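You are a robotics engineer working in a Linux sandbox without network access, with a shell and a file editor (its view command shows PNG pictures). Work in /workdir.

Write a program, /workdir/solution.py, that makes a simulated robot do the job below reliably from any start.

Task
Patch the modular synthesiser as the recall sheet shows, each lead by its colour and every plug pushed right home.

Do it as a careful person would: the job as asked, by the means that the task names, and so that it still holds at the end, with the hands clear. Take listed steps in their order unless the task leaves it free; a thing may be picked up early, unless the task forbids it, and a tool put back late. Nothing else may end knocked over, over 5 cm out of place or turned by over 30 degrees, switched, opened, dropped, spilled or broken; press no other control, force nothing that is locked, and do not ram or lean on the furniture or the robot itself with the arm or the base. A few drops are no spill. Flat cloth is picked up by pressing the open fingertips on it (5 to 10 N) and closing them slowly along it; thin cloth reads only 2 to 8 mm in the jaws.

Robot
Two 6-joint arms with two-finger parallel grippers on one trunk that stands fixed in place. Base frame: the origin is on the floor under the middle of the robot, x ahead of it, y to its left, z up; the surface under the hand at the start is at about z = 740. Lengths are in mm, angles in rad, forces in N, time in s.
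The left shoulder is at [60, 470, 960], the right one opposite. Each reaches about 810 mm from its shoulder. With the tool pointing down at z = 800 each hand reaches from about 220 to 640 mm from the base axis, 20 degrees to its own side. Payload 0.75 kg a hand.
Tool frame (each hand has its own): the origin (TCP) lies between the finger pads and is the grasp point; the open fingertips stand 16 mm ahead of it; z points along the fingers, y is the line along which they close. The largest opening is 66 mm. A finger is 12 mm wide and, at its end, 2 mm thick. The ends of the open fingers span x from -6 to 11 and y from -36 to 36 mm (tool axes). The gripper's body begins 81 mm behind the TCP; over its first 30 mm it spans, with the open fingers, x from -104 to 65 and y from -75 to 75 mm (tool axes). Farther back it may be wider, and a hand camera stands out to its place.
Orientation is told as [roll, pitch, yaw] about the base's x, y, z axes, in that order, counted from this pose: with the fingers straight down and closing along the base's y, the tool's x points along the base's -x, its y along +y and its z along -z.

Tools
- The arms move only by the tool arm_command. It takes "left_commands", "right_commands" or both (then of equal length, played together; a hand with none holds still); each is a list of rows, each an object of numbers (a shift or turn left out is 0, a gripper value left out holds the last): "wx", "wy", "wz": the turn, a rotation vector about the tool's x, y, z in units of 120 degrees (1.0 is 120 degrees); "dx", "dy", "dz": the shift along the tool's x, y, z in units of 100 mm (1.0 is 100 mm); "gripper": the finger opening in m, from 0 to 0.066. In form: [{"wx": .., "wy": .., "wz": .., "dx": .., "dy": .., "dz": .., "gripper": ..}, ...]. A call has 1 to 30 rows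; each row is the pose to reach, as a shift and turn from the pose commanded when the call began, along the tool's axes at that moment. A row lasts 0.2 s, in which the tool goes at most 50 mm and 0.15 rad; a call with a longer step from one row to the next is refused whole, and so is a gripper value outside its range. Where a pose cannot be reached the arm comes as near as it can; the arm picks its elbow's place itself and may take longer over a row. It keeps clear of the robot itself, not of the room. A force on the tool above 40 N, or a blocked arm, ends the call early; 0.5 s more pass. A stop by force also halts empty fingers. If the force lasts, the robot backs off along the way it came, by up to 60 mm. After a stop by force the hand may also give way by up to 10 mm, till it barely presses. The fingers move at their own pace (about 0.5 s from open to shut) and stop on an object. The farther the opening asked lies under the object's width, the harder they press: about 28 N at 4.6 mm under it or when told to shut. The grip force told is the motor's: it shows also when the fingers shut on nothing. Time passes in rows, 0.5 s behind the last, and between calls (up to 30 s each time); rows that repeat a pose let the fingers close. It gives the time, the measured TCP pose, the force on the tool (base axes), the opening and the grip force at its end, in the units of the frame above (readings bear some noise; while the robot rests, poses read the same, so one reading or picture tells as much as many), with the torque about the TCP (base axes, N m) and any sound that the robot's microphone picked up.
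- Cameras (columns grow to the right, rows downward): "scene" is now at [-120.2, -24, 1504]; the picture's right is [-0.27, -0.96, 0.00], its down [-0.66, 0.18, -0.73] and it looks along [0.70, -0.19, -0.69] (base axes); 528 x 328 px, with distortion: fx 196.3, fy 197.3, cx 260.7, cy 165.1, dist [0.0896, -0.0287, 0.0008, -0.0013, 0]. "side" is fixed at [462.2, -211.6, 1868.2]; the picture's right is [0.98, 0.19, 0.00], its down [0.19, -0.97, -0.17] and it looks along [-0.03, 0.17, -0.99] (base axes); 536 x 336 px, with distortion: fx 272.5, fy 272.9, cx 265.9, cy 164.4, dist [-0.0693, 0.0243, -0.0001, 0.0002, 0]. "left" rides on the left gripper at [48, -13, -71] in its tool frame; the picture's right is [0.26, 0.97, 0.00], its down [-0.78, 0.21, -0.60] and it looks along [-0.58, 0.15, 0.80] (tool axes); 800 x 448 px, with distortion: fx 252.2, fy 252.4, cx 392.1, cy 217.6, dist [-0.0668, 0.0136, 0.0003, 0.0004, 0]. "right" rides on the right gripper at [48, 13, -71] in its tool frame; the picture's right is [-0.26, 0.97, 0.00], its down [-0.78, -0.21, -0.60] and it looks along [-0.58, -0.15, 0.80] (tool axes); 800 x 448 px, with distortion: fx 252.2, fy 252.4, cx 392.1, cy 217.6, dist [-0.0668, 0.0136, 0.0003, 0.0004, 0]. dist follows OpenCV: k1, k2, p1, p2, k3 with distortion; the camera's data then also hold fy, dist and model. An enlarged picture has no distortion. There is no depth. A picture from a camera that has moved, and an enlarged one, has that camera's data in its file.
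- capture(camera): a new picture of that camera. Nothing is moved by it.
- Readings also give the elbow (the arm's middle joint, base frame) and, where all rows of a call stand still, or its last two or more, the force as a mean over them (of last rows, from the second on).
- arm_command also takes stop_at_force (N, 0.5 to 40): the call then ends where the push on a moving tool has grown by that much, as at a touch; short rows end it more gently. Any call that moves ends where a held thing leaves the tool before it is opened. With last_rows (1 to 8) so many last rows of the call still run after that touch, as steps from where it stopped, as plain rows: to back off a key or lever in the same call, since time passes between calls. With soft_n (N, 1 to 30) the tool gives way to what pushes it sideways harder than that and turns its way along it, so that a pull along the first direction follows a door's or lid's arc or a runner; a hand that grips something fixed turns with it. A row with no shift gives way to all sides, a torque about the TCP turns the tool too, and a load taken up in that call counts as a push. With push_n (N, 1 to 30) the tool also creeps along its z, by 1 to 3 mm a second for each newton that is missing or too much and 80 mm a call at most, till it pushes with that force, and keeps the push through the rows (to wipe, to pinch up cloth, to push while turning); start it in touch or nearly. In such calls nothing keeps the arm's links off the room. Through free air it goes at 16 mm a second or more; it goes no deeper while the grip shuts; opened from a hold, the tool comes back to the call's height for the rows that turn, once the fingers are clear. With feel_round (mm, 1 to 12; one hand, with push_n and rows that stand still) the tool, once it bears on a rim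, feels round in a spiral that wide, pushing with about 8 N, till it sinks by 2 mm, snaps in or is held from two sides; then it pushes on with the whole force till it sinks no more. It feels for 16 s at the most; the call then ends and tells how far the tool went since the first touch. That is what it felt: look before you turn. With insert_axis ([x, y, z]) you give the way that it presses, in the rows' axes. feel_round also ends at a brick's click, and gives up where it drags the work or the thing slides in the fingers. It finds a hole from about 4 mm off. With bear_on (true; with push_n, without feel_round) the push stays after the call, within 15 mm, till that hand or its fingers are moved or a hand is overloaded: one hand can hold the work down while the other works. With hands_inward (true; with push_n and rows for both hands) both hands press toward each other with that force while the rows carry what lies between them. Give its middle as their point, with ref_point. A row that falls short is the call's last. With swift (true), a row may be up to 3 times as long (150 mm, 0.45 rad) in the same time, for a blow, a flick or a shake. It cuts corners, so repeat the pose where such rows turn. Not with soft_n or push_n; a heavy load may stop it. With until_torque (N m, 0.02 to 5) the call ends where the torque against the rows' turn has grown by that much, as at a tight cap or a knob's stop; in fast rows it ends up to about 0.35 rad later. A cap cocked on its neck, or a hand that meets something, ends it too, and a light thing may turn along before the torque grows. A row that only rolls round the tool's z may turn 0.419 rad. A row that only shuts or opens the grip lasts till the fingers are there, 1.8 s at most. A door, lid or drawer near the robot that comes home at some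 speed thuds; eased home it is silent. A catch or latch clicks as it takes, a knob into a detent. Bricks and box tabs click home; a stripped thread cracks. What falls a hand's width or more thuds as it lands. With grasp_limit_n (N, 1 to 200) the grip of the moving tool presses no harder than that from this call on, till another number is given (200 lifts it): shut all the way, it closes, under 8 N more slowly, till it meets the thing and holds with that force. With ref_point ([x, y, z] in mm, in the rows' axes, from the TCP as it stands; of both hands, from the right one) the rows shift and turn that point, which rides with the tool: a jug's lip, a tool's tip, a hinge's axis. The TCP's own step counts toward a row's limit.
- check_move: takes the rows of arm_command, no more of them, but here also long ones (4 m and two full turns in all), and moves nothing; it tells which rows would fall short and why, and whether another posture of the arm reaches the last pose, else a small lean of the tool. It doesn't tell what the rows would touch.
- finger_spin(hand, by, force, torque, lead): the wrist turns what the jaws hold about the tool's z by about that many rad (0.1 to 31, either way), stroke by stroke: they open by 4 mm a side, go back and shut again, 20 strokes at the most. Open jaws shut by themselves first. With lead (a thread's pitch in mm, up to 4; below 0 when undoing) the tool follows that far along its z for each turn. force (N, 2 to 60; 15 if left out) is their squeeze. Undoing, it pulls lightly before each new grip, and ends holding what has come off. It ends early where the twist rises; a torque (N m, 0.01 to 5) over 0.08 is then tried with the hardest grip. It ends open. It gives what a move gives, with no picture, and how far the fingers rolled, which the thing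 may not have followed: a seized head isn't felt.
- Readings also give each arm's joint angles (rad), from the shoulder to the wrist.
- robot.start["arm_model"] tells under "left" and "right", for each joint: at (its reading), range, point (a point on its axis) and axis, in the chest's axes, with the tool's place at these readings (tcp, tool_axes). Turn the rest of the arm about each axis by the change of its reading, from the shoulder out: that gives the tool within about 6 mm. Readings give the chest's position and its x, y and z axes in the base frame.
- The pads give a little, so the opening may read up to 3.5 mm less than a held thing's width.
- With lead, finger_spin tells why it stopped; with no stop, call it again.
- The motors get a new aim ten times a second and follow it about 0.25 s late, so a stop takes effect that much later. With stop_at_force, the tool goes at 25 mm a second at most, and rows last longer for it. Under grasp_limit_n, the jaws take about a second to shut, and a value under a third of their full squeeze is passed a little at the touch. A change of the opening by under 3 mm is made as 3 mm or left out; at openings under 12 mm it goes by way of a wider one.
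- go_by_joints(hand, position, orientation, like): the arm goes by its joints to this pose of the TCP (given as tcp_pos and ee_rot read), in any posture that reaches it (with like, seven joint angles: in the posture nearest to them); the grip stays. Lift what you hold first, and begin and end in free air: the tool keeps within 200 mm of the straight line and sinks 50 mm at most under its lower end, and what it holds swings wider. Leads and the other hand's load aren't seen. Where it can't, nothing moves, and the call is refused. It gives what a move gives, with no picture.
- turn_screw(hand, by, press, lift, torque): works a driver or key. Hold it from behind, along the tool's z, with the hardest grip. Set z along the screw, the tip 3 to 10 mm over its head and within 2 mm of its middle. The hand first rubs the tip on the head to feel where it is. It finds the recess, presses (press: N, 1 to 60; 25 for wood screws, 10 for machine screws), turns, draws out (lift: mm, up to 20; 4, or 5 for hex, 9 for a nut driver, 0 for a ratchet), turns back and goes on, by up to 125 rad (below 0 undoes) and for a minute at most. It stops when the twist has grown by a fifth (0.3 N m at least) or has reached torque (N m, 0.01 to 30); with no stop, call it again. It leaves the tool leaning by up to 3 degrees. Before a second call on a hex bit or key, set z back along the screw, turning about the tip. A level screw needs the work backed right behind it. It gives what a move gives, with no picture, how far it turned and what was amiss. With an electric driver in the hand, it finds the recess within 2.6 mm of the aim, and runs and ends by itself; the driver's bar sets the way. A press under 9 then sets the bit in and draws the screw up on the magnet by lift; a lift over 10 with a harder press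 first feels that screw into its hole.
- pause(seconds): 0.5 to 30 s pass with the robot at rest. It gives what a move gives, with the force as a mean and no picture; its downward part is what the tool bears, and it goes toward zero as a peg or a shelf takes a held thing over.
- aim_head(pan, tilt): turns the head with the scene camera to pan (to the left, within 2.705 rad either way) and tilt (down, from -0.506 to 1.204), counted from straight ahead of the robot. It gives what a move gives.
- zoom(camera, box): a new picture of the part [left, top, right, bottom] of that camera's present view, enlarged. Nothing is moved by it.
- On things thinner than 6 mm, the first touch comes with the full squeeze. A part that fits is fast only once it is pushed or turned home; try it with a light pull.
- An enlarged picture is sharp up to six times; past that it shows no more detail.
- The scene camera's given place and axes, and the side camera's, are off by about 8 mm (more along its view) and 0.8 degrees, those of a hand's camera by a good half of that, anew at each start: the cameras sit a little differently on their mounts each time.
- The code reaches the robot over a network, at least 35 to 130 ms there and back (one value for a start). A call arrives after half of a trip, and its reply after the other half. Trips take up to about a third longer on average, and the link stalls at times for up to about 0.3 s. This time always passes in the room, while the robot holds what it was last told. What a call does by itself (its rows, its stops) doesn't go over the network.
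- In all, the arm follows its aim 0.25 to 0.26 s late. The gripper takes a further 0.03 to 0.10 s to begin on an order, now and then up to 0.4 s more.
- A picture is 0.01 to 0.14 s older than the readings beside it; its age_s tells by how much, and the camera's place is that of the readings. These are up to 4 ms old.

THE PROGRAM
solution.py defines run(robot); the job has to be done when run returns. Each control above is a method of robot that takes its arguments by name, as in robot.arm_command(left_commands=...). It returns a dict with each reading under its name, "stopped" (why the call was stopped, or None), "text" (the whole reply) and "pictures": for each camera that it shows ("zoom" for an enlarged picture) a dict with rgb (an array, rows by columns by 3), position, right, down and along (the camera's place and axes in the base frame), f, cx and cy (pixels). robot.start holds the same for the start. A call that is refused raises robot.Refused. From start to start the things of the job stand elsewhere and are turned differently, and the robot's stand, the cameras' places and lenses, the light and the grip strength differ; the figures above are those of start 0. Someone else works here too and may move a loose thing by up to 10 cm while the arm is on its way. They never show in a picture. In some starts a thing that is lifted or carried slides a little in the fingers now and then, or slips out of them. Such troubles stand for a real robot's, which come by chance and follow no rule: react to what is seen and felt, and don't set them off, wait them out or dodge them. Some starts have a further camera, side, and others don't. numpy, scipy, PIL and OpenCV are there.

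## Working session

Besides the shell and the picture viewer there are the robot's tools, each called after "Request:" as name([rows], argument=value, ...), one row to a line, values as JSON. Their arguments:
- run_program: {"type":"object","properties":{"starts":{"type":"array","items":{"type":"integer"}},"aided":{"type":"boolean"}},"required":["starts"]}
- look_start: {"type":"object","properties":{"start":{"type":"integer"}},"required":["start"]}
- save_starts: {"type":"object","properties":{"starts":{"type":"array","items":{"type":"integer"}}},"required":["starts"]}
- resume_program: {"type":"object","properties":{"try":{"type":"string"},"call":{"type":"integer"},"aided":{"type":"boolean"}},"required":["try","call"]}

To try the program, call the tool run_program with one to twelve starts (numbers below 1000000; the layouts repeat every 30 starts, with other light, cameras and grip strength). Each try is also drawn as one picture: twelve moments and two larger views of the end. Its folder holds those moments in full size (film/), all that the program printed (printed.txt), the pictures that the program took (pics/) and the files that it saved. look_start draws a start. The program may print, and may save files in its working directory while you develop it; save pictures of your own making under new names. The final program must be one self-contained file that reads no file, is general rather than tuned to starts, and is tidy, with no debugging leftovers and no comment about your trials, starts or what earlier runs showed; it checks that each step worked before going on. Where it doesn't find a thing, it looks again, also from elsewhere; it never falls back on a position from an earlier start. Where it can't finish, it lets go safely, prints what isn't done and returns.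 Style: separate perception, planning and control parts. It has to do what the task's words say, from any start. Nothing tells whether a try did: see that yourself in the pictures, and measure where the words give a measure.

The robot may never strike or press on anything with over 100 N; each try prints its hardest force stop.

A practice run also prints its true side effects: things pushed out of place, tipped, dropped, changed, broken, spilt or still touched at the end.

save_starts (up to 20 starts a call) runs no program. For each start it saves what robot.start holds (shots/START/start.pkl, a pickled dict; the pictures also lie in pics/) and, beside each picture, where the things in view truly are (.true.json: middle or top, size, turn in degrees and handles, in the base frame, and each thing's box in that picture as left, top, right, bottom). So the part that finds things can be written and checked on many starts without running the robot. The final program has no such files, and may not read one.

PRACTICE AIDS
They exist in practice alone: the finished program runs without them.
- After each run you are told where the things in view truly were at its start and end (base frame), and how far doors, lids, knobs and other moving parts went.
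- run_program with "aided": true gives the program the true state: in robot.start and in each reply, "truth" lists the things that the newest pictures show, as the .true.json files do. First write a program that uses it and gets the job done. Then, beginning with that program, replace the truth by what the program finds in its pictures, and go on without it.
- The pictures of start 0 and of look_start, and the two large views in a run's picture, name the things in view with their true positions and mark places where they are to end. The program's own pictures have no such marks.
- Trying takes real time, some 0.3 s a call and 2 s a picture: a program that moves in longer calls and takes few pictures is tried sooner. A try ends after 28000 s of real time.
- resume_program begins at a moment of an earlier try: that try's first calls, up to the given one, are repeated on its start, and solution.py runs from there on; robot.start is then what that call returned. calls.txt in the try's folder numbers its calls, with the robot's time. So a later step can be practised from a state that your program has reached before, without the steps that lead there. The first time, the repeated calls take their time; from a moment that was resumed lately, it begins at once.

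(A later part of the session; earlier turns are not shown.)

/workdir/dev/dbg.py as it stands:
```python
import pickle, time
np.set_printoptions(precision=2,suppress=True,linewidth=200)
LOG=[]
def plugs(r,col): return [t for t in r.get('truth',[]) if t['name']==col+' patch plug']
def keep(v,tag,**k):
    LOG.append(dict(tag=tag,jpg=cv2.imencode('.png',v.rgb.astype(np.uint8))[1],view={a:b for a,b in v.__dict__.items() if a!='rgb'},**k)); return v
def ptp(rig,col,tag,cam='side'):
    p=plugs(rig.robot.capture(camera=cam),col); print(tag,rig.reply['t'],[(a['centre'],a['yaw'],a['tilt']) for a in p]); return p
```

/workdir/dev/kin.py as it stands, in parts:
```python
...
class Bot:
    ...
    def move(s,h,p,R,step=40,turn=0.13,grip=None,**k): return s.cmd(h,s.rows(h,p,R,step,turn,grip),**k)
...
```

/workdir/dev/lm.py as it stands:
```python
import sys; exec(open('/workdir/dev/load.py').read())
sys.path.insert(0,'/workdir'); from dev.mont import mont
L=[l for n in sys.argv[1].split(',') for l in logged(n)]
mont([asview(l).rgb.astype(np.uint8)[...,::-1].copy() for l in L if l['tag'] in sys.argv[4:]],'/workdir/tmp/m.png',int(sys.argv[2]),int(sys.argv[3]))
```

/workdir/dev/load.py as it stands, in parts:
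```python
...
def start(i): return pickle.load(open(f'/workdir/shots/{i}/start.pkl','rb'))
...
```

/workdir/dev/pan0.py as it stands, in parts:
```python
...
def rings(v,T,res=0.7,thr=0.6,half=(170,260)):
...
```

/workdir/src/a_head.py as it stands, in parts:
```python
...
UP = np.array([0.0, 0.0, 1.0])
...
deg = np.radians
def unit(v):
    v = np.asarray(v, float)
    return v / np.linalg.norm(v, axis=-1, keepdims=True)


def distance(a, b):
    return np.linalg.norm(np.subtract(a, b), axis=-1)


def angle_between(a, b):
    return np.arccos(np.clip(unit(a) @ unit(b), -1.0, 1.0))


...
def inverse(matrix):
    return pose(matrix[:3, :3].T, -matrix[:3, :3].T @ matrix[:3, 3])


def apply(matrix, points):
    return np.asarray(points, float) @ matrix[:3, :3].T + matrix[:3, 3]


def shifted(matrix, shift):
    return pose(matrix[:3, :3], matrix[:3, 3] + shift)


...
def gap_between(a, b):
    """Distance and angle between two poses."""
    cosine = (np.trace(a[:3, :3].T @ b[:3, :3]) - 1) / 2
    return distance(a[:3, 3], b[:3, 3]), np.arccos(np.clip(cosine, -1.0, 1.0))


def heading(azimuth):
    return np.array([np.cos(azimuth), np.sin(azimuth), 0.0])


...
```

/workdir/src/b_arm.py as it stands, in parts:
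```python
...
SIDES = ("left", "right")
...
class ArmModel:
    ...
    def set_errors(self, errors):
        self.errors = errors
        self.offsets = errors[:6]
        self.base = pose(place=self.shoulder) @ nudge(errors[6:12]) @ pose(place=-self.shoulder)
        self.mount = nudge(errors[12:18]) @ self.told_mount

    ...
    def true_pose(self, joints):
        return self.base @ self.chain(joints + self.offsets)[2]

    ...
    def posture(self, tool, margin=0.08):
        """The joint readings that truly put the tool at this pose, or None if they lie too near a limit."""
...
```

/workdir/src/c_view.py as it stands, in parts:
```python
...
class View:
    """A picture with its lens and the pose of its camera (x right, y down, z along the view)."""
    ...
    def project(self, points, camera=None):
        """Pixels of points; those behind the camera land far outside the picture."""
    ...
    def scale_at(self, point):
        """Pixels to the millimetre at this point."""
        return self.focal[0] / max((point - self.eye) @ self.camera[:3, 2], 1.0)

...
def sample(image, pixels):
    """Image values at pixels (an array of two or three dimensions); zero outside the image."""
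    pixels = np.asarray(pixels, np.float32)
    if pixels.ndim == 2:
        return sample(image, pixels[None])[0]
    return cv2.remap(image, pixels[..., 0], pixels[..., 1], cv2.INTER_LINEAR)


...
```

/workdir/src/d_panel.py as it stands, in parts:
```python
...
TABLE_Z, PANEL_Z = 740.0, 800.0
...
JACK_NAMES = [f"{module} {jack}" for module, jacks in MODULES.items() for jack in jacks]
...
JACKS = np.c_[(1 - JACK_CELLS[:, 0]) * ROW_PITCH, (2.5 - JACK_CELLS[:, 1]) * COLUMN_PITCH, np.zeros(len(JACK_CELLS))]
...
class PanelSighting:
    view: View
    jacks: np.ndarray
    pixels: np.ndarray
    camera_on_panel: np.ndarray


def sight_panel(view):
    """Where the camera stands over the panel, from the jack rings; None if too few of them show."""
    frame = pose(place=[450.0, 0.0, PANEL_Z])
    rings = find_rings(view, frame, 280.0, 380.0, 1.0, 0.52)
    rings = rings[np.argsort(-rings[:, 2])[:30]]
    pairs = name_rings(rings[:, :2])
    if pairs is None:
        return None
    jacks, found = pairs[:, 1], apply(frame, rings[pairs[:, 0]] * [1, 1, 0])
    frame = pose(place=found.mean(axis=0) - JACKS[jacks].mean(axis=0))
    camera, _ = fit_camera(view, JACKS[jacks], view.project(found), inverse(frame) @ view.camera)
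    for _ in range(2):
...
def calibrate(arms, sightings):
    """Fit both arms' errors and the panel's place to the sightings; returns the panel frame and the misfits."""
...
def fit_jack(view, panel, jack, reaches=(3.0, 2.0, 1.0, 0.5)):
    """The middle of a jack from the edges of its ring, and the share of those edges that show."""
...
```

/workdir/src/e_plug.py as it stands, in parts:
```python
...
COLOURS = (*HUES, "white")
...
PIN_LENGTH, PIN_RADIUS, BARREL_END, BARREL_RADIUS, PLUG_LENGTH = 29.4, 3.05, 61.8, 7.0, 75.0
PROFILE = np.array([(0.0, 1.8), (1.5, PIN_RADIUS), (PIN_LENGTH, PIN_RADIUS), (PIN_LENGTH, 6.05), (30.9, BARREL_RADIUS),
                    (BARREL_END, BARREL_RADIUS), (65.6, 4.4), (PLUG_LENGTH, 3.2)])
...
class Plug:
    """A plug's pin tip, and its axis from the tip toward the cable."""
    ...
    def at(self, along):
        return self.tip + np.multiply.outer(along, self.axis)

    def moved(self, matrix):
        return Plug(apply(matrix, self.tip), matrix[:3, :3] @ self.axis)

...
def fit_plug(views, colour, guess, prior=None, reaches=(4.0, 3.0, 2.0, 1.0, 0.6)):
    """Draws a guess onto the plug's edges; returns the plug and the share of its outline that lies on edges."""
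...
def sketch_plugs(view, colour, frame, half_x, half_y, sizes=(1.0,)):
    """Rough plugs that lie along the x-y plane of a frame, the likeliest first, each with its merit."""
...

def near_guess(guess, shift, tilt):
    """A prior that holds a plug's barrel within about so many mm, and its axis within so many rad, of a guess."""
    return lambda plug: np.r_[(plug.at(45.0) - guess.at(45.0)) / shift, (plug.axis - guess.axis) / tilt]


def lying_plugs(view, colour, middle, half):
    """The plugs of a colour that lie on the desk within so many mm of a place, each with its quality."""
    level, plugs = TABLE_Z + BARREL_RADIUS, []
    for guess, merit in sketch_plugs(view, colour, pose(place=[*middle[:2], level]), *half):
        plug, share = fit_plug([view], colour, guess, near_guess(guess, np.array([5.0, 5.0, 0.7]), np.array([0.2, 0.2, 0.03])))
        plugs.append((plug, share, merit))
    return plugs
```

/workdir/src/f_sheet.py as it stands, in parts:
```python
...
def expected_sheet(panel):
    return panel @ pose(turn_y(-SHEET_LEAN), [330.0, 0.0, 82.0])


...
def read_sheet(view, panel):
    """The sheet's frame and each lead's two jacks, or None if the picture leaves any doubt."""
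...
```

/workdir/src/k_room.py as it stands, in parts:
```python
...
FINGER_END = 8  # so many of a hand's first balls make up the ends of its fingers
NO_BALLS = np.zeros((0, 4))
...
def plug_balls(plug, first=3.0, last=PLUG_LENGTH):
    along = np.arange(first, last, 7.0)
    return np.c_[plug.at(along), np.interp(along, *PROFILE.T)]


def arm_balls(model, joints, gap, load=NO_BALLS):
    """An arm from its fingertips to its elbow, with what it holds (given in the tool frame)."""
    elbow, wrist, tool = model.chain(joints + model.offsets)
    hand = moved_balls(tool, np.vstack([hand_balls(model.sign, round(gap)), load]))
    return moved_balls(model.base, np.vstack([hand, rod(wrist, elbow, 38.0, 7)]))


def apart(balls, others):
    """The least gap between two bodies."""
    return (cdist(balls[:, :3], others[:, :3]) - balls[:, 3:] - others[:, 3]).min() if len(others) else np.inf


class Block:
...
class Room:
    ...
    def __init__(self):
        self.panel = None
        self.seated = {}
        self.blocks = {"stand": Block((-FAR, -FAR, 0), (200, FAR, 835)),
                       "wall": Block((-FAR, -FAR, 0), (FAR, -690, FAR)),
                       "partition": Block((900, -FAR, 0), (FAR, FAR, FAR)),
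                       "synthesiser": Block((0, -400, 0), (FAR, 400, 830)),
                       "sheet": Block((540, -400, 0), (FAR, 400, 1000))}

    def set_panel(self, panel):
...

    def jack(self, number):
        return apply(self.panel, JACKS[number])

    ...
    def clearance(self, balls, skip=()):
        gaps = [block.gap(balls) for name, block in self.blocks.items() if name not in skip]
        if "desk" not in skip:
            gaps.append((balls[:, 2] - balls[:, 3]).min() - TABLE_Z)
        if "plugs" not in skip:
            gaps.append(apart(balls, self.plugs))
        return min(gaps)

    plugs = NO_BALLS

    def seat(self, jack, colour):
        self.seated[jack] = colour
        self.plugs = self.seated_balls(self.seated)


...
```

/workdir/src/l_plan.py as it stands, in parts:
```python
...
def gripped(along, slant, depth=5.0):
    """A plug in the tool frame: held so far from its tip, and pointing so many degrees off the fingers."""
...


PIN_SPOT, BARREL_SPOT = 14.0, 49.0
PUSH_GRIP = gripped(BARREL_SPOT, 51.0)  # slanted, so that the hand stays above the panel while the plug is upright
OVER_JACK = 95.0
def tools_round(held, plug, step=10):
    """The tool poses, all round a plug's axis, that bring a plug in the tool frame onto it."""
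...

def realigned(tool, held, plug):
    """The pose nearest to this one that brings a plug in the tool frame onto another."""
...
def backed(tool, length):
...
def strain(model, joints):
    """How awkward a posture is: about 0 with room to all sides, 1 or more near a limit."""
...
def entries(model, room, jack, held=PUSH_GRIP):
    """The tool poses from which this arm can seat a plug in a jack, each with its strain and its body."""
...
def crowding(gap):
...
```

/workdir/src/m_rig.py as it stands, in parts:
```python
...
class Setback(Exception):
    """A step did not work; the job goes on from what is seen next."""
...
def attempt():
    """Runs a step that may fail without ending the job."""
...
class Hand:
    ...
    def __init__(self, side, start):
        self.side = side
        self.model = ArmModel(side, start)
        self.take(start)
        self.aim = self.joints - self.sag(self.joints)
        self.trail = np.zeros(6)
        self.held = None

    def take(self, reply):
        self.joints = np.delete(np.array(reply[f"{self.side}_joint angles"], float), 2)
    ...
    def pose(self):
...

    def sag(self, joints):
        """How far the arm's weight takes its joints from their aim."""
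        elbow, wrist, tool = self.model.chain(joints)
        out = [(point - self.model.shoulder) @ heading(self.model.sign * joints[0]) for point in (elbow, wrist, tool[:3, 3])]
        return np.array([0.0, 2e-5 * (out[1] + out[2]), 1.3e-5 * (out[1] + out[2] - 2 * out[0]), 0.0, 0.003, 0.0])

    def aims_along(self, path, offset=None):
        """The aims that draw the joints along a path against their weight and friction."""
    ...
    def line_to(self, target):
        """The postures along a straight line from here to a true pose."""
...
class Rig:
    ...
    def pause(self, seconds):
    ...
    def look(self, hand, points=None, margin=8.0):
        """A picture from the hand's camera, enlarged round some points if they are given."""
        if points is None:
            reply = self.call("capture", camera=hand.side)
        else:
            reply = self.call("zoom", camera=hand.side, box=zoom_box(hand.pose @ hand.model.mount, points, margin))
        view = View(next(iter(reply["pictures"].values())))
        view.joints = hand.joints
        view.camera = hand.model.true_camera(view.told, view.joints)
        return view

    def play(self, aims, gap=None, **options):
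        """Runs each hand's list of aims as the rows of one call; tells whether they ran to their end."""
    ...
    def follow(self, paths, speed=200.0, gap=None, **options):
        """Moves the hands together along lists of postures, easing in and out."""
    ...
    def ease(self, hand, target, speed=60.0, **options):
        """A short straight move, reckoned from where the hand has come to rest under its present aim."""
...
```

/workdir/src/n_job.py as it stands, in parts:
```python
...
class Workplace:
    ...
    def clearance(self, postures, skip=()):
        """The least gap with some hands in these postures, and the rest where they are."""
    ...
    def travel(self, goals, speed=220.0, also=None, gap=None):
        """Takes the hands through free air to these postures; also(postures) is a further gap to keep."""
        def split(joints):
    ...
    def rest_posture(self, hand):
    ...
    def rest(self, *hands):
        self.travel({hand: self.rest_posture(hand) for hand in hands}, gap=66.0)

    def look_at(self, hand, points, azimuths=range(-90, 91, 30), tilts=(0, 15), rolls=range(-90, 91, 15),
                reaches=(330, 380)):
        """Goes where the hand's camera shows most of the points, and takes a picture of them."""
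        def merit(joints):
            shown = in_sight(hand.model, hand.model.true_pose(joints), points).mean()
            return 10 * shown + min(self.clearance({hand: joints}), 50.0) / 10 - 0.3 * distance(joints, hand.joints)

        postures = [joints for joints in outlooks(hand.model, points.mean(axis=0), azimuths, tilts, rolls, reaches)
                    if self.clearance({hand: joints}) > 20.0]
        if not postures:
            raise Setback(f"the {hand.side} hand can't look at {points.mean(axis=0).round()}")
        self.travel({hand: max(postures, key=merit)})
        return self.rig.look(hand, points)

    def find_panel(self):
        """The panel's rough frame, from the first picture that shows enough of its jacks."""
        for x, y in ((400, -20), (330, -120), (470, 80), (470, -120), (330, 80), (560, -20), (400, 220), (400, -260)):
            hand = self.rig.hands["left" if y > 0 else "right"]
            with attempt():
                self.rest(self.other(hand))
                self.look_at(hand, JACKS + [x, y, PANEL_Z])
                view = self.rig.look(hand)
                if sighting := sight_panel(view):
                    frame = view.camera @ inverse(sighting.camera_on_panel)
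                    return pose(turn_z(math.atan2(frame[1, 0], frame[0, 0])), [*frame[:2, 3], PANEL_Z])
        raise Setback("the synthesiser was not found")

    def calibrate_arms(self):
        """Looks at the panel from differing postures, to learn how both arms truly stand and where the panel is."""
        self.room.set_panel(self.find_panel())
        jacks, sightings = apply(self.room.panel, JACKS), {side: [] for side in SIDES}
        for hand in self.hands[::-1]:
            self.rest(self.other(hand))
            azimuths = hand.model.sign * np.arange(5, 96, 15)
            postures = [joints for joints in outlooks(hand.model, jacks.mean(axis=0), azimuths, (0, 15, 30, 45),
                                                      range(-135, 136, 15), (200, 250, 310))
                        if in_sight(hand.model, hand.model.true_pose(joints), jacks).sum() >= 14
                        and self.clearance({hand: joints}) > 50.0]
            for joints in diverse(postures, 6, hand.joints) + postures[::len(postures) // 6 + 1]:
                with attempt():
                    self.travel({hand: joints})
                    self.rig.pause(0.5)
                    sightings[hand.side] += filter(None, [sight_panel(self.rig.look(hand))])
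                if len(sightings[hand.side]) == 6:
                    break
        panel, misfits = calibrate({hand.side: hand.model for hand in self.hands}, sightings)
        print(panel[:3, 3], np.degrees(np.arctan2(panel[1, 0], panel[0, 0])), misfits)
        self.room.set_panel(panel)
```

```bash
cd /workdir; python3 - <<'E'
p='src/e_plug.py'; s=open(p).read()
a=s.index('def near_guess')
s=s[:a]+'''def near_guess(guess, shift, tilt):
    """A prior that holds a plug's barrel within about so many mm, and its axis within so many rad, of a guess."""
    return lambda plug: np.r_[(plug.at(45.0) - guess.at(45.0)) / shift, (plug.axis - guess.axis) / tilt]


def lying_plugs(view, colour, middle, half):
    """The plugs of a colour that lie on the desk within so many mm (x, y) of a place."""
    plugs = []
    for guess, merit in sketch_plugs(view, colour, pose(place=[*middle[:2], TABLE_Z + BARREL_RADIUS]), *half):
        plug, share = fit_plug([view], colour, guess, near_guess(guess, np.array([5.0, 5.0, 1.0]), np.array([0.2, 0.2, 0.04])))
        if merit > 0.8 and share > GOOD_FIT:
            plugs.append(plug)
    return plugs


def find_plug(view, colour, guess, doubt):
    """The plug within about so many mm of a guess, or None."""
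    plug, share = fit_plug([view], colour, guess, near_guess(guess, doubt, 0.03 * doubt))
    print(f"      fit {share:.2f} moved {plug.at(45.0) - guess.at(45.0)} {np.degrees(angle_between(plug.axis, guess.axis)):.1f}")
    if share > 0.75 or (share > GOOD_FIT and doubt < 5.0):
        return plug
    side = unit(np.cross(guess.at(45.0) - view.eye, guess.axis))
    frame = pose(np.c_[guess.axis, side, np.cross(guess.axis, side)], guess.at(45.0))
    sizes = np.exp(np.linspace(-1, 1, 5) * min(doubt / distance(view.eye, guess.at(45.0)), 0.4))
    fits = [(plug, share)]
    for sketch, _ in sketch_plugs(view, colour, frame, doubt + 60.0, doubt + 40.0, sizes):
        if angle_between(sketch.axis, guess.axis) < deg(25.0 + doubt / 2) and distance(sketch.at(45.0), guess.at(45.0)) < 2.5 * doubt + 8:
            fits.append(fit_plug([view], colour, sketch, near_guess(sketch, doubt, 0.4), (5.0, 4.0, 3.0, 2.0, 1.0, 0.6, 0.6)))
    plug, share = max(fits, key=lambda fit: fit[1])
    print(f"      refit {share:.2f} of {len(fits)} moved {plug.at(45.0) - guess.at(45.0)} {np.degrees(angle_between(plug.axis, guess.axis)):.1f}")
    return plug if share > GOOD_FIT else None


'''
s=s.replace('''PROFILE = np.array(''','''CABLE_LENGTH = 343.0
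GOOD_FIT = 0.55  # the least share of a plug's outline that has to lie on edges in the picture
PROFILE = np.array(''')
open(p,'w').write(s)

p='src/d_panel.py'; s=open(p).read()
s=s.replace('''    camera_on_panel: np.ndarray

''','''    camera_on_panel: np.ndarray

    def ring_colours(self):
        angles = np.linspace(0, 2 * np.pi, 12, endpoint=False)
        spots = JACKS[self.jacks][:, None] + 6.3 * np.c_[np.cos(angles), np.sin(angles), 0 * angles]
        return sample(self.view.rgb, self.view.project(spots.reshape(-1, 3), self.camera_on_panel))


def grey_tint(sightings):
    """The colour cast of a camera, from the jacks' grey rings."""
    colours = np.vstack([sighting.ring_colours() for sighting in sightings]) + 4.0
    return np.median(colours / colours[:, 1:2], axis=0).astype(np.float32)

''')
open(p,'w').write(s)

p='src/m_rig.py'; s=open(p).read()
s=s.replace("        self.held = None\n","        self.held = None\n        self.tint = np.ones(3, np.float32)\n")
s=s.replace("        view.joints = hand.joints\n","        view.rgb /= hand.tint\n        view.joints = hand.joints\n")
s=s.replace('''    def sag(self''','''    def plug(self, joints=None):
        """Where the held plug is, now or in another posture."""
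        return self.held.moved(self.pose if joints is None else self.model.true_pose(joints))

    def sag(self''')
open(p,'w').write(s)

p='src/k_room.py'; s=open(p).read()
s=s.replace('''    def jack(self, number):''','''    def set_sheet(self, sheet):
        """The sheet's face, and the prop behind it."""
        height, width = SHEET_HALF_SIZE
        self.blocks["sheet"] = Block((-height, -width, -200.0), (height, width, 2.0), sheet)

    def jack(self, number):''')
s=s.replace('''
    plugs = NO_BALLS
''','').replace("        self.seated = {}\n","        self.seated, self.plugs = {}, NO_BALLS\n")
open(p,'w').write(s)

p='src/n_job.py'; s=open(p).read()
a=s.index('        panel, misfits = calibrate(')
s=s[:a]+'''        arms = {hand.side: hand.model for hand in self.hands}
        for _ in range(2):
            if min(map(len, sightings.values())) < 4:
                raise Setback("the panel was seen too seldom to calibrate the arms")
            panel, misfits = calibrate(arms, sightings)
            fitting = iter(misfits < 3.0)
            sightings = {side: [sighting for sighting in sightings[side] if next(fitting)] for side in arms}
        print(panel[:3, 3], np.degrees(np.arctan2(panel[1, 0], panel[0, 0])), misfits)
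        self.room.set_panel(panel)
        for hand in self.hands:
            hand.tint = grey_tint(sightings[hand.side])

    def read_patch(self):
        """Each lead's two jacks, from the recall sheet."""
        corners = np.array([(x, y, 0.0) for x in (-70.0, 70.0) for y in (-230.0, 230.0)])
        for hand, across in itertools.product(self.hands, (0.0, 110.0, -110.0)):
            with attempt():
                self.rest(self.other(hand))
                self.go_look(hand, apply(expected_sheet(self.room.panel), corners + [0.0, across, 0.0]),
                             hand.model.sign * np.array([0, 10, 20]), (45, 55, 65), range(-30, 31, 15), (380, 440))
                for points in (apply(expected_sheet(self.room.panel), corners * 1.25 + [0.0, across, 0.0]), None):
                    if reading := read_sheet(self.rig.look(hand, points), self.room.panel):
                        self.room.set_sheet(reading[0])
                        return reading[1]
        raise Setback("the recall sheet could not be read")

    def survey(self, side, colours):
        """The plugs of these colours that lie on one side of the desk, and the pictures that show them."""
        hand, found, views = self.rig.hands[side], {colour: [] for colour in colours}, []
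        for x in (400.0, 590.0):
            points = np.array([(x + dx, -hand.model.sign * y, TABLE_Z) for dx in (-110, 0, 110) for y in (80, 330, 580)])
            self.go_look(hand, points, reaches=(380, 430))
            views.append(self.rig.look(hand, points))
            for colour, plugs in found.items():
                for plug in lying_plugs(views[-1], colour, (480.0, -hand.model.sign * 300.0), (290.0, 380.0)):
                    if (self.room.clearance(plug_balls(plug), ("desk", "stand")) > -8.0
                            and all(distance(plug.at(45.0), other.at(45.0)) > 12.0 for other in plugs)):
                        plugs.append(plug)
        return found, views


'''
s=s.replace('''    def look_at(self, hand, points, azimuths''','''    def go_look(self, hand, points, azimuths''').replace('''Goes where the hand's camera shows most of the points, and takes a picture of them.''','''Goes where the hand's camera shows most of the points.''')
s=s.replace('''        self.travel({hand: max(postures, key=merit)})
        return self.rig.look(hand, points)''','''        self.travel({hand: max(postures, key=merit)})''').replace("self.look_at(hand, JACKS","self.go_look(hand, JACKS")
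s=s.replace("if sighting := sight_panel(view):","if (sighting := sight_panel(view)) and len(sighting.jacks) >= 11:")
s=s.replace('''        self.travel({hand: self.rest_posture(hand) for hand in hands}, gap=66.0)''','''        goals = {hand: self.rest_posture(hand) for hand in hands}
        if any(np.abs(joints - hand.joints).max() > 0.05 for hand, joints in goals.items()):
            self.travel(goals, gap=66.0)''')
open(p,'w').write(s)
E
cat >> src/l_plan.py <<'E'
def slack(first, second):
    """How much cable is to spare between two plugs, once it has room to bend."""
    return CABLE_LENGTH - 60.0 - distance(first.at(PLUG_LENGTH + 30.0), second.at(PLUG_LENGTH + 30.0))


def cable_balls(first, second):
    """Roughly how the cable arches between two plugs."""
    share = np.linspace(0.0, 1.0, 24)[:, None]
    blends = np.c_[(1 - share) ** 3, 3 * share * (1 - share) ** 2, 3 * share ** 2 * (1 - share), share ** 3]
    for reach in np.arange(40.0, 240.0, 20.0):
        curve = blends @ np.r_[first.at(PLUG_LENGTH + np.array([0, reach])), second.at(PLUG_LENGTH + np.array([reach, 0]))]
        if distance(curve[1:], curve[:-1]).sum() > CABLE_LENGTH - 15.0:
            break
    return np.c_[curve, np.full(len(curve), 3.0)]


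def hanging_plug(held):
    """Where a lead's other plug hangs, below a held one."""
    out = held.axis * [1.0, 1.0, 0.0]
    drop = CABLE_LENGTH - 70.0 * (1.0 + held.axis[2]) ** 2
    return Plug(held.at(PLUG_LENGTH) + 45.0 * out - (drop + PLUG_LENGTH) * UP, UP)


def carries(model, held, plug, step=15):
    """The postures that bring a plug in the tool frame onto another, each with its tool pose."""
    for tool in tools_round(held, plug, step):
        if (joints := model.posture(tool, 0.12)) is not None:
            yield joints, tool


def cheapest(options, further_cost, limit=400):
    """The best of some (cost, ...) tuples, given a further cost that takes longer to work out."""
    best, least = None, np.inf
    for option in sorted(options, key=lambda option: option[0])[:limit]:
        if option[0] >= least:
            break
        if (cost := option[0] + further_cost(*option[1:])) < least:
            best, least = option[1:], cost
    print(f"      chose at cost {least:.2f}")
    return best


def squeeze(gap, least, wanted):
    """The cost of a gap: nothing if it is as wide as wanted, and too much under the least."""
    return np.inf if gap < least else 2.0 * (max(wanted - gap, 0.0) / (wanted - least)) ** 2


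E
cat > src/o_hands.py <<'E'
# --------------------------------------------------------------------------------------------------
# The job: handling plugs
# --------------------------------------------------------------------------------------------------

WHOLE_PLUG = np.array([0.0, PLUG_LENGTH])
STAND_OFF, OPENING = 100.0, 36.0


def trace(self, tag):
    pass


class Handler(Workplace):
    """The steps that get a plug from the desk into a jack."""

    def __init__(self, robot):
        super().__init__(robot)
        self.rng = np.random.default_rng(1)

    def choose(self, options, further_cost, what):
        choice = cheapest(options, further_cost)
        if choice is None:
            raise Setback(f"no posture was found to {what}")
        return choice

    def glide(self, hand, target, speed=120.0, gap=None):
        if not self.rig.follow({hand: hand.line_to(target)}, speed, gap):
            raise Setback(f"the {hand.side} hand was stopped ({self.rig.reply['stopped']})")

    def settle(self, hand, target, within=1.2):
        """Brings the hand to a pose close by, as exactly as its joints allow."""
        for _ in range(3):
            if not self.rig.ease(hand, target):
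                raise Setback(f"the {hand.side} hand was stopped ({self.rig.reply['stopped']})")
            if distance(hand.pose[:3, 3], target[:3, 3]) < within:
                break

    def see(self, hand, colour, guess, doubt):
        view = keep(self.rig.look(hand, guess.at(WHOLE_PLUG), 10.0 + 1.2 * doubt), "see", guess=guess, doubt=doubt, colour=colour)
        plug = LOG[-1]["plug"] = find_plug(view, colour, guess, doubt)
        if plug is None:
            raise Setback(f"the {colour} plug is not where the {hand.side} hand looked for it")
        return plug

    def see_still(self, hand, colour, guess, doubt):
        """The plug, once it has stopped swinging."""
        plug = self.see(hand, colour, guess, doubt)
        for _ in range(8):
            self.rig.pause(0.6)
            last, plug = plug, self.see(hand, colour, plug, max(doubt / 3, 6.0))
            if distance(plug.at(45.0), last.at(45.0)) < 2.5:
                break
        return plug

    def way_in(self, hand, tool, opening, skip=()):
        """The least gap as the open hand comes along its fingers to a pose; minus infinity if it can't."""
        postures = [hand.model.posture(backed(tool, length), 0.1) for length in (STAND_OFF, STAND_OFF / 2, 0.0)]
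        if any(joints is None for joints in postures) or np.abs(np.diff(postures, axis=0)).max() > 0.9:
            return -np.inf
        bodies = [hand.balls(joints, opening) for joints in postures]
        above_desk = min((balls[FINGER_END + 8:, 2] - balls[FINGER_END + 8:, 3]).min() for balls in bodies) - TABLE_Z
        return min(above_desk, *(self.room.clearance(balls, ("desk", *skip)) for balls in bodies))

    def close_in(self, hand, colour, plug, grip):
        """From its stand-off the open hand comes round a plug, and is corrected by sight on the way."""
        self.glide(hand, backed(realigned(hand.pose, grip, plug), 35.0))
        plug = self.see(hand, colour, plug, 4.0)
        self.settle(hand, realigned(hand.pose, grip, plug), 2.5)
        plug = self.see(hand, colour, plug, 3.0)
        target = realigned(hand.pose, grip, plug)
        print("      off", target[:3, 3] - hand.pose[:3, 3])
        if distance(target[:3, 3], hand.pose[:3, 3]) > 1.5:
            self.settle(hand, target)
        return plug

    def shut_on(self, hand, colour, plug):
        """Shuts the fingers, and checks by their gap and by sight that they hold the plug."""
        held = plug.moved(inverse(hand.pose))
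        self.rig.grip(hand, 0.0)
        hand.held = Plug(held.tip * [1, 0, 1], unit(held.axis * [1, 0, 1]))
        print("      shut", hand.gap, hand.force)
        self.check_grip(hand, colour)

    def check_grip(self, hand, colour):
        """Updates where the plug sits in the fingers."""
        width = 2 * np.interp(grip_spot(hand.held), *PROFILE.T)
        if not width - 4.5 < hand.gap < width + 1.5:
            raise Setback(f"the {hand.side} hand does not hold the {colour} plug")
        hand.held = self.see(hand, colour, hand.plug(), 3.0).moved(inverse(hand.pose))
        print(f"      {hand.side} holds at {grip_spot(hand.held):.1f} slant {grip_slant(hand.held):.1f}", hand.held)

    def pick(self, hand, colour, plugs, spot):
        """Takes one of a lead's plugs from the desk, by a spot along it."""
        def choose_grip(plugs):
            options = [(strain(hand.model, joints) + (tool[2, 1] / 0.12) ** 2 + ((slant + 90) / 25) ** 2, tool, grip, plug)
                       for plug in plugs for slant in (-90, -75, -60, -105) for grip in [gripped(spot, slant, 9.0)]
                       for joints, tool in carries(hand.model, grip, plug, 5) if tool[2, 2] < 0 and abs(tool[2, 1]) < 0.3]
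            return self.choose(options, lambda tool, grip, plug: squeeze(self.way_in(hand, tool, 30.0), 3.0, 20.0),
                               f"pick up the {colour} lead")

        tool, grip, plug = choose_grip(plugs)
        self.travel({hand: hand.model.posture(backed(tool, STAND_OFF))}, gap=30.0)
        plug = self.see(hand, colour, plug, 10.0)
        self.glide(hand, backed(realigned(hand.pose, grip, plug), 35.0))
        plug = self.see(hand, colour, plug, 4.0)
        self.settle(hand, shifted(realigned(hand.pose, grip, plug), 9.0 * UP), 2.0)
        plug = self.see(hand, colour, plug, 3.0)
        target = realigned(hand.pose, grip, plug)
        print("      plug", plug, "target", target[:3, 3], "at", hand.pose[:3, 3], hand.force)
        for height in (5.0, 2.0, 0.0, -2.0):
            self.rig.ease(hand, shifted(target, height * UP))
            print("      down", height, hand.pose[:3, 3] - target[:3, 3], hand.force)
        trace(self, "down")
        self.shut_on(hand, colour, plug)
        self.glide(hand, shifted(hand.pose, 110.0 * UP))

    def hold_up(self, hand, places, speed=200.0):
        """Carries a held plug to the best of some places, with its cable leaving it downward if the arm allows."""
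        axes = [-UP] + [unit(heading(deg(azimuth)) - UP * slope) for azimuth in range(0, 360, 30) for slope in (2.5, 1.0, 0.3, -0.2)]
        options = [(cost + strain(hand.model, joints) + 1.5 * (1 + axis[2]) + 0.15 * distance(joints, hand.joints), joints)
                   for place, cost in places for axis in axes
                   for joints, _ in carries(hand.model, hand.held, Plug(place - PLUG_LENGTH * axis, axis), 20)]
        joints, = self.choose(options, lambda joints: squeeze(self.clearance({hand: joints}), 20.0, 50.0), "hold the lead up")
        self.travel({hand: joints}, speed)

    def lift(self, hand):
        """Raises a lead till it hangs free, over the place where it lay."""
        place = hand.plug().at(PLUG_LENGTH)
        self.hold_up(hand, [(np.array([min(place[0] - 30.0, 500.0), np.clip(place[1], -520.0, 520.0), 1270.0]), 0.0)])

    def hang(self, hand):
        """Lets the lead's other plug hang where the other hand can take it."""
        places = [(np.array([x, -hand.model.sign * y, z]), (1420.0 - z) / 60 + abs(y - 130.0) / 100 + abs(x - 380.0) / 100)
                  for x in (340.0, 380.0) for y in (60.0, 130.0) for z in (1340.0, 1380.0, 1420.0)]
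        self.hold_up(hand, places)

    def take(self, hand, colour, plug, grip, doubt):
        """Takes a plug that hangs or lies anywhere within reach."""
        def choose_tool(plug):
            holder = self.other(hand).balls()
            options = [(strain(hand.model, joints) + 0.1 * distance(joints, hand.joints), tool)
                       for joints, tool in carries(hand.model, grip, plug, 10)]
            return self.choose(options, lambda tool: squeeze(self.way_in(hand, tool, OPENING), 5.0, 40.0) + squeeze(
                apart(hand.balls(hand.model.posture(tool)), holder), 5.0, 40.0), f"take the {colour} plug")[0]

        self.travel({hand: hand.model.posture(backed(choose_tool(plug), STAND_OFF))}, gap=OPENING)
        plug = self.see_still(hand, colour, plug, doubt)
        print("      hangs", plug.at(45.0), plug.axis)
        tool = backed(choose_tool(plug), STAND_OFF - 20.0)
        if gap_between(tool, hand.pose)[1] > 0.3 or distance(tool[:3, 3], hand.pose[:3, 3]) > 45.0:
            self.travel({hand: hand.model.posture(tool)})
            plug = self.see(hand, colour, plug, 8.0)
        self.shut_on(hand, colour, self.close_in(hand, colour, plug, grip))

    def hand_over(self, giver, colour, grips, seated=None):
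        """Passes a plug to the other hand; the lead's other plug hangs free, or is seated."""
        taker, options = self.other(giver), []
        for _ in range(260):
            axis = unit(self.rng.normal(size=3) + [-0.8, 0.0, 0.0])
            if seated is None:
                place = self.rng.uniform([300.0, -110.0, 1270.0], [460.0, 110.0, 1420.0])
                cost = (1420.0 - place[2]) / 100 + 2.0 * max(axis[2] + 0.2, 0.0)
            else:
                place = seated.tip + self.rng.uniform([-150.0, -200.0, 210.0], [90.0, 200.0, 330.0])
                cost = squeeze(slack(Plug(place - 45.0 * axis, axis), seated), 15.0, 60.0)
            plug, grip = Plug(place - 45.0 * axis, axis), grips[self.rng.integers(len(grips))]
            if cost < np.inf:
                gives = [(strain(giver.model, joints) + 0.15 * distance(joints, giver.joints), joints, tool)
                         for joints, tool in carries(giver.model, giver.held, plug, 20)]
                takes = [(strain(taker.model, joints), joints, tool) for joints, tool in carries(taker.model, grip, plug, 20)]
                options += [(cost + give[0] + take[0] + max(give[2][:3, 2] @ take[2][:3, 2], 0.0), give[1], take[2], grip)
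                            for give in gives for take in takes if abs(give[2][:3, 1] @ take[2][:3, 1]) < 0.9
                            or give[2][:3, 2] @ take[2][:3, 2] < 0]

        def crush(give, tool, grip):
            way, body = self.way_in(taker, tool, OPENING), giver.balls(give)
            if way < 10.0:
                return np.inf
            bare = arm_balls(giver.model, give, giver.gap)
            bodies = [arm_balls(taker.model, taker.model.posture(backed(tool, length)), OPENING) for length in (0, 50, STAND_OFF)]
            cable = cable_balls(giver.plug(give), seated or hanging_plug(giver.plug(give)))[2:]
            return (squeeze(min(way, self.room.clearance(body)), 10.0, 60.0)
                    + squeeze(min(apart(bare, balls) for balls in bodies), 3.0, 10.0)
                    + squeeze(min(apart(bare[24:], balls[24:]) for balls in bodies), 15.0, 50.0)
                    + squeeze(min(apart(cable, balls) for balls in (bare, *bodies)), -100.0, 15.0) * 20)

        give, tool, grip = self.choose(options, crush, f"pass the {colour} plug on")
        print("      handover", giver.plug(give), give, taker.model.posture(tool))
        tether = None if seated is None else lambda postures: slack(giver.plug(postures[giver]), seated)
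        self.travel({giver: give}, also=tether)
        self.check_grip(giver, colour)
        self.travel({taker: taker.model.posture(backed(tool, STAND_OFF))}, gap=OPENING)
        trace(self, "handover")
        plug = self.close_in(taker, colour, self.see(taker, colour, giver.plug(), 8.0), grip)
        self.shut_on(taker, colour, plug)
        trace(self, "both")
        self.let_go(giver)
        self.check_grip(taker, colour)

    def let_go(self, hand, opening=OPENING, length=70.0):
        self.rig.grip(hand, opening, rows=1)
        hand.held = None
        self.glide(hand, backed(hand.pose, length))

    def wait_posture(self, hand, inserter, postures):
        """Where a hand can keep its plug while the other goes through some postures with the lead's other plug."""
        plugs, bodies = [inserter.plug(joints) for joints in postures], [inserter.balls(joints) for joints in postures]
        options, now = [], hand.plug()
        for _ in range(200):
            axis = unit(now.axis + 0.5 * self.rng.normal(size=3))
            place = plugs[-1].tip + self.rng.uniform([-120.0, -220.0, 150.0], [100.0, 220.0, 400.0])
            plug = Plug(place - 45.0 * axis, axis)
            cost = squeeze(min(slack(plug, other) for other in plugs), 15.0, 60.0)
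            if cost < np.inf:
                options += [(cost + strain(hand.model, joints) + 0.3 * distance(joints, hand.joints), joints)
                            for joints, _ in carries(hand.model, hand.held, plug, 20)]

        def crush(joints):
            body = hand.balls(joints)
            cable = min(apart(cable_balls(hand.plug(joints), plug)[2:-4], np.vstack([body, other]))
                        for plug, other in zip(plugs, bodies))
            return (squeeze(min(self.room.clearance(body), *(apart(body, other) for other in bodies)), 20.0, 70.0)
                    + 20 * squeeze(cable, -100.0, 15.0))

        return self.choose(options, crush, "hold the lead's other end")[0]

    def insert(self, hand, colour, jack, seated=None):
        """Pushes the held plug home in a jack; the lead's other plug is seated, or in the other hand."""
        options = [(cost + crowding(apart(balls, self.room.plugs)), tool)
                   for tool, cost, balls in entries(hand.model, self.room, jack, hand.held)]
        home, = self.choose(options, lambda tool: 0.0, f"reach {JACK_NAMES[jack]}")
        over = hand.model.posture(shifted(home, (PIN_LENGTH + OVER_JACK) * UP))
        print("      azimuth", np.degrees(np.arctan2(home[1, 2], home[0, 2])), hand.model.posture(home))
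        other, goals = self.other(hand), {hand: over}
        if other.held is not None:
            goals[other] = self.wait_posture(other, hand, [over, hand.model.posture(home)])
        self.travel(goals, 160.0, lambda postures: slack(hand.plug(postures[hand]), seated or other.plug(postures[other])))
        trace(self, "over")
        self.glide(hand, shifted(home, (PIN_LENGTH + 20.0) * UP))
        mouth = self.room.jack(jack)
        for height in (10.0, 5.0, 3.0, 3.0, 3.0, 3.0, 3.0):
            view = keep(self.rig.look(hand, np.r_[hand.plug().at(np.array([0.0, 70.0])), [mouth]], 10.0), "aim", colour=colour)
            plug = LOG[-1]["plug"] = find_plug(view, colour, hand.plug(), 2.0)
            middle, share = fit_jack(view, self.room.panel, jack)
            if plug is None:
                raise Setback(f"the {colour} plug does not show in the {hand.side} hand")
            mouth = middle if share > 0.3 else mouth
            hand.held = plug.moved(inverse(hand.pose))
            print(f"      aim {share:.2f}", plug.tip - mouth, np.degrees(plug.axis[:2]), mouth - self.room.jack(jack), hand.force)
            if np.hypot(*(plug.tip - mouth)[:2]) < 0.9 and plug.tip[2] - mouth[2] < 5.0:
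                break
            self.rig.ease(hand, realigned(hand.pose, hand.held, Plug(mouth + height * UP, UP)))
        self.press(hand, realigned(hand.pose, hand.held, Plug(mouth - PIN_LENGTH * UP, UP)))
        self.room.seat(jack, colour)
        trace(self, "in")
        self.let_go(hand, 24.0, 45.0)
        trace(self, "out")

    def press(self, hand, home):
        """Sinks the hand to a pose straight below it, pushing harder only while the plug does not move."""
        offset, force, drift = hand.joints - hand.aim - hand.trail, 0.0, np.zeros(3)
        for _ in range(24):
            before = hand.pose[2, 3] - home[2, 3]
            path = hand.line_to(shifted(home, max(before - (7.0 if before > PIN_LENGTH - 3.0 else 4.0), -1.5) * UP - drift))
            aim = hand.aims_along(path, offset)[-1] + hand.model.give(path[-1], -force * UP)
            went_on = self.rig.play({hand: [(hand.aim + aim) / 2, aim, aim]})
            left = hand.pose[:3, 3] - home[:3, 3]
            print(f"      press {force:.0f}", left, hand.force, [line for line in self.rig.reply["text"].split("\n") if "heard" in line], self.rig.reply["stopped"])
            if "snap" in self.rig.reply["text"] or left[2] < 0.0 or not went_on:
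                break
            drift = np.clip(drift + 0.5 * left * [1, 1, 0], -3.0, 3.0)
            force = min(force + 4.0, 28.0) if before - left[2] < 2.0 else force
        self.rig.play({hand: [hand.joints - offset] * 2})


E
cat >> src/l_plan.py <<'E'
def grip_spot(held):
    """How far from its tip the fingers hold a plug."""
    return held.tip[0] / -held.axis[0]


def grip_slant(held):
    return np.degrees(math.atan2(-held.axis[0], -held.axis[2]))


E
cat >> dev/dbg.py <<'E'
def trace(self,tag):
    r=self.rig.robot.capture(camera='side' if SIDE[0] else 'scene'); v=View(next(iter(r['pictures'].values())))
    p=np.array([np.r_[self.room.panel[:2,3],950.]]+[h.pose[:3,3] for h in self.hands if h.held is not None])
    u=v.project(p); m=170*v.scale_at(p[0]); lo=u.min(0)-m; hi=u.max(0)+m; half=v.size*min(((hi-lo)/v.size).max(),1)/2; c=np.clip((lo+hi)/2,half,v.size-half)
    z=self.rig.robot.zoom(camera='side' if SIDE[0] else 'scene',box=[int(a) for a in np.r_[c-half,c+half]]); keep(View(next(iter(z['pictures'].values()))),'trace',what=tag)
    print('TRACE',tag,'t',self.rig.reply['t'],[(a['name'][:3],a['centre'],a['tilt']) for a in r.get('truth',[]) if a['name'].endswith('plug') and a['centre'][2]>760])
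SIDE=[True]
def stash(w,**k): pickle.dump(dict(P=w.room.panel,blocks={n:b.__dict__ for n,b in w.room.blocks.items()},err={h.side:h.model.errors for h in w.hands},tint={h.side:h.tint for h in w.hands},**k),open('cal.pkl','wb'))
def resumed(robot,cls,run):
    st=int(run.split('start')[1])%30
    robot.start['arm_model']=pickle.load(open(f'/workdir/shots/{st}/start.pkl','rb'))['arm_model']
    cal=pickle.load(open(f'/workdir/runs/{run}/cal.pkl','rb')); w=cls(robot); w.room.set_panel(cal['P'])
    for n,d in cal['blocks'].items(): w.room.blocks[n].__dict__.update(d)
    for h in w.hands: h.model.set_errors(cal['err'][h.side]); h.tint=cal['tint'][h.side]
    return w,cal
def dump():
    for l in LOG:
        for k,v in l.items():
            if isinstance(v,Plug): l[k]=(v.tip,v.axis)
    pickle.dump(LOG,open('log.pkl','wb'))
E
cat > dev/ex13.py <<'E'
def run(robot):
    w=Handler(robot); rig=w.rig; L,R=w.hands
    try:
        w.calibrate_arms(); patch=w.read_patch(); print(patch); w.rest(L,R)
        found={}
        for side in SIDES:
            f,_=w.survey(side,COLOURS); found.update({k:v for k,v in f.items() if v})
        w.rest(L,R)
        print({k:[p.at(37.5).round() for p in v] for k,v in found.items()}); stash(w,patch=patch,found={k:[(p.tip,p.axis) for p in v] for k,v in found.items()}); print('READY',rig.reply['t'])
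        col='red'; a,b=patch[col]
        w.pick(L,col,found[col],PIN_SPOT); w.check_grip(L,col); w.lift(L); trace(w,'lifted'); w.hang(L); w.check_grip(L,col); trace(w,'hang')
        w.take(R,col,hanging_plug(L.plug()),PUSH_GRIP,45.0)
        w.insert(R,col,b); seated=Plug(w.room.jack(b)-PIN_LENGTH*UP,UP)
        w.hand_over(L,col,[PUSH_GRIP],seated); w.rest(L)
        w.insert(R,col,a,seated); w.rest(R); trace(w,'end')
    finally: dump()
E
dev/mk.sh ex13
```

```text
1631 solution.py
```

Request:
run_program(starts=[4], aided=true)

```text
start 4: the program crashed; ended at 124 s after 84 calls; force stops 0; side effects: modular red lead a is still touched; picture: runs/019_start4/film.png
truly, at the start (base frame, mm): yellow patch lead middle [423.0, 232.0, 743.0]; yellow patch plug middle [550.0, 250.0, 747.0], turned 88.0 degrees; yellow patch plug middle [549.0, 205.0, 747.0], turned 88.0 degrees; white patch lead middle [389.0, -432.0, 743.0]; white patch plug middle [514.0, -408.0, 747.0], turned 90.0 degrees; white patch plug middle [514.0, -453.0, 747.0], turned 90.0 degrees; blue patch lead middle [372.0, 149.0, 743.0]; blue patch plug middle [499.0, 166.0, 747.0], turned 87.0 degrees; blue patch plug middle [497.0, 121.0, 747.0], turned 87.0 degrees; green patch lead middle [546.0, -302.0, 743.0]; green patch plug middle [662.0, -245.0, 747.0], turned 93.0 degrees; green patch plug middle [664.0, -290.0, 747.0], turned 93.0 degrees; red patch lead middle [427.0, 358.0, 743.0]; red patch plug middle [555.0, 354.0, 747.0], turned 78.0 degrees; red patch plug middle [545.0, 310.0, 747.0], turned 78.0 degrees; purple patch lead middle [498.0, -532.0, 743.0]
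truly, at the end (base frame, mm): yellow patch lead middle [423.0, 232.0, 743.0]; yellow patch plug middle [550.0, 250.0, 747.0], turned 88.0 degrees; yellow patch plug middle [549.0, 205.0, 747.0], turned 88.0 degrees; white patch lead middle [389.0, -432.0, 743.0]; white patch plug middle [514.0, -408.0, 747.0], turned 90.0 degrees; white patch plug middle [514.0, -453.0, 747.0], turned 90.0 degrees; blue patch lead middle [372.0, 149.0, 743.0]; blue patch plug middle [499.0, 166.0, 747.0], turned 87.0 degrees; blue patch plug middle [497.0, 121.0, 747.0], turned 87.0 degrees; green patch lead middle [546.0, -302.0, 743.0]; green patch plug middle [662.0, -245.0, 747.0], turned 93.0 degrees; green patch plug middle [664.0, -290.0, 747.0], turned 93.0 degrees; red patch lead middle [382.0, 108.0, 1254.0]; red patch plug middle [383.0, 139.0, 1461.0], turned 117.0 degrees; red patch plug middle [374.0, 73.0, 1045.0], turned 164.0 degrees; purple patch lead middle [498.0, -532.0, 743.0]
.43 -0.63] 1.1
      fit 0.89 moved [-0.  -0.1  0.1] 0.6
      fit 0.87 moved [ 0.08  0.13 -0.47] 0.9
      plug Plug(tip=array([587.45, 351.17, 746.23]), axis=array([-0.98,  0.2 ,  0.01])) target [573.82 354.02 755.35] at [573.52 353.88 764.12] [-1.7  0.1  0.5]
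      down 5.0 [0.2  0.31 2.39] [ 4.7 -1.3 -1.9]
      down 2.0 [0.21 0.3  2.51] [ 2.  -0.2 -1.1]
      down 0.0 [-0.5   0.29  0.28] [ 0.6 -0.6  0.5]
      down -2.0 [1.71 0.03 0.54] [-4.3  0.   1. ]
TRACE down t 103.4 []
      shut 4.8 [-4.06  0.81  0.82]
      fit 0.82 moved [-0.49  0.23  0.14] 1.0
      left holds at 11.7 slant -89.7 Plug(tip=array([-11.71,   0.83,   9.3 ]), axis=array([ 1.  , -0.02, -0.  ]))
      fit 0.85 moved [ 0.32 -0.04  0.13] 0.3
      left holds at 12.0 slant -89.5 Plug(tip=array([-12.03,   0.77,   9.36]), axis=array([ 1.  , -0.01, -0.01]))
      chose at cost 0.27
TRACE lifted t 111.5 [('red', [494.0, 354.0, 1311.0], 159), ('red', [437.0, 391.0, 896.0], 5)]
      chose at cost 0.27
      fit 0.84 moved [-0.43  0.18  0.67] 0.8
      left holds at 12.6 slant -89.0 Plug(tip=array([-12.65,  -0.07,   9.41]), axis=array([ 1.  , -0.  , -0.02]))
TRACE hang t 114.5 [('red', [384.0, 139.0, 1459.0], 159), ('red', [366.0, 107.0, 1040.0], 3)]
      chose at cost 0.18
      fit 0.67 moved [ -6.69 -16.59   1.83] 7.9
      refit 0.79 of 3 moved [ -7.91 -18.44   1.11] 5.2
      fit 0.83 moved [ 2.81  7.53 -0.22] 1.9
      fit 0.13 moved [-3.11 -7.19  2.5 ] 15.9
      refit 0.94 of 2 moved [-17.2   29.62   1.38] 6.4
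      fit 0.08 moved [ 4.7  -1.5  -1.68] 7.7
      refit 0.08 of 1 moved [ 4.7  -1.5  -1.68] 7.7
Traceback (most recent call last):
  File "solution.py", line 1627, in run
    w.take(R,col,hanging_plug(L.plug()),PUSH_GRIP,45.0)
    ~~~~~~^^^^^^^^^^^^^^^^^^^^^^^^^^^^^^^^^^^^^^^^^^^^^
  File "solution.py", line 1459, in take
    plug = self.see_still(hand, colour, plug, doubt)
  File "solution.py", line 1362, in see_still
    last, plug = plug, self.see(hand, colour, plug, max(doubt / 3, 6.0))
                       ~~~~~~~~^^^^^^^^^^^^^^^^^^^^^^^^^^^^^^^^^^^^^^^^^
  File "solution.py", line 1354, in see
    raise Setback(f"the {colour} plug is not where the {hand.side} hand looked for it")
<run_path>.Setback: the red plug is not where the right hand looked for it
```

```bash
cd /workdir; head -c 1500 runs/019_start4/printed.txt; tail -32 runs/019_start4/calls.txt | cut -c1-90; python3 dev/lm.py 19 4 400 see trace
```

```text
[ 444.94 -103.63  800.  ] 7.74784428193039 [0.15 0.23 0.13 0.25 0.21 0.34 0.25 0.16 0.3  0.13 0.22 0.24]
{'yellow': [0, 2], 'white': [1, 6], 'blue': [3, 13], 'green': [4, 10], 'red': [7, 9], 'purple': [11, 12]}
{'red': [array([541., 315., 747.]), array([550., 359., 748.])], 'yellow': [array([543., 209., 745.]), array([547., 254., 746.])], 'blue': [array([496., 171., 747.]), array([494., 126., 747.])], 'green': [array([ 668., -284.,  746.]), array([ 665., -239.,  746.])], 'purple': [array([ 620., -482.,  748.]), array([ 630., -526.,  748.])], 'white': [array([ 516., -403.,  749.]), array([ 517., -448.,  749.])]}
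READY 93.0
      chose at cost 0.06
      fit 0.90 moved [ 1.02 -0.43 -0.63] 1.1
      fit 0.89 moved [-0.  -0.1  0.1] 0.6
      fit 0.87 moved [ 0.08  0.13 -0.47] 0.9
      plug Plug(tip=array([587.45, 351.17, 746.23]), axis=array([-0.98,  0.2 ,  0.01])) target [573.82 354.02 755.35] at [573.52 353.88 764.12] [-1.7  0.1  0.5]
      down 5.0 [0.2  0.31 2.39] [ 4.7 -1.3 -1.9]
      down 2.0 [0.21 0.3  2.51] [ 2.  -0.2 -1.1]
      down 0.0 [-0.5   0.29  0.28] [ 0.6 -0.6  0.5]
      down -2.0 [1.71 0.03 0.54] [-4.3  0.   1. ]
TRACE down t 103.4 []
      shut 4.8 [-4.06  0.81  0.82]
      fit 0.82 moved [-0.49  0.23  0.14] 1.0
      left holds at 11.7 slant -89.7 Plug(tip=array([-11.71,   0.83,   9.3 ]), axis=array([ 1.  , -0.02, -0.  ]))
      fit 0.85 moved [ 0.32 -0.04  0.13] 0.3
      left holds at 12.0 slant -89.5 Plug(tip=array([-12.03,   0.77,   9.36]), axis=array([53 93.0 s arm_command
54 95.8 s arm_command
55 95.9 s zoom
56 97.4 s arm_command
57 97.5 s zoom
58 99.0 s arm_command
59 99.1 s zoom
60 100.2 s arm_command
61 101.2 s arm_command
62 102.4 s arm_command
63 103.4 s arm_command
64 103.5 s capture
65 103.6 s zoom
66 104.8 s arm_command
67 104.9 s zoom
68 107.4 s arm_command
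69 107.5 s zoom
70 111.5 s arm_command
71 111.6 s capture
72 111.7 s zoom
73 114.5 s arm_command
74 114.6 s zoom
75 114.8 s capture
76 114.9 s zoom
77 118.8 s arm_command
78 118.9 s zoom
79 120.4 s pause
80 120.5 s zoom
81 121.8 s pause
82 121.9 s zoom
83 123.4 s pause
84 123.5 s zoom
```

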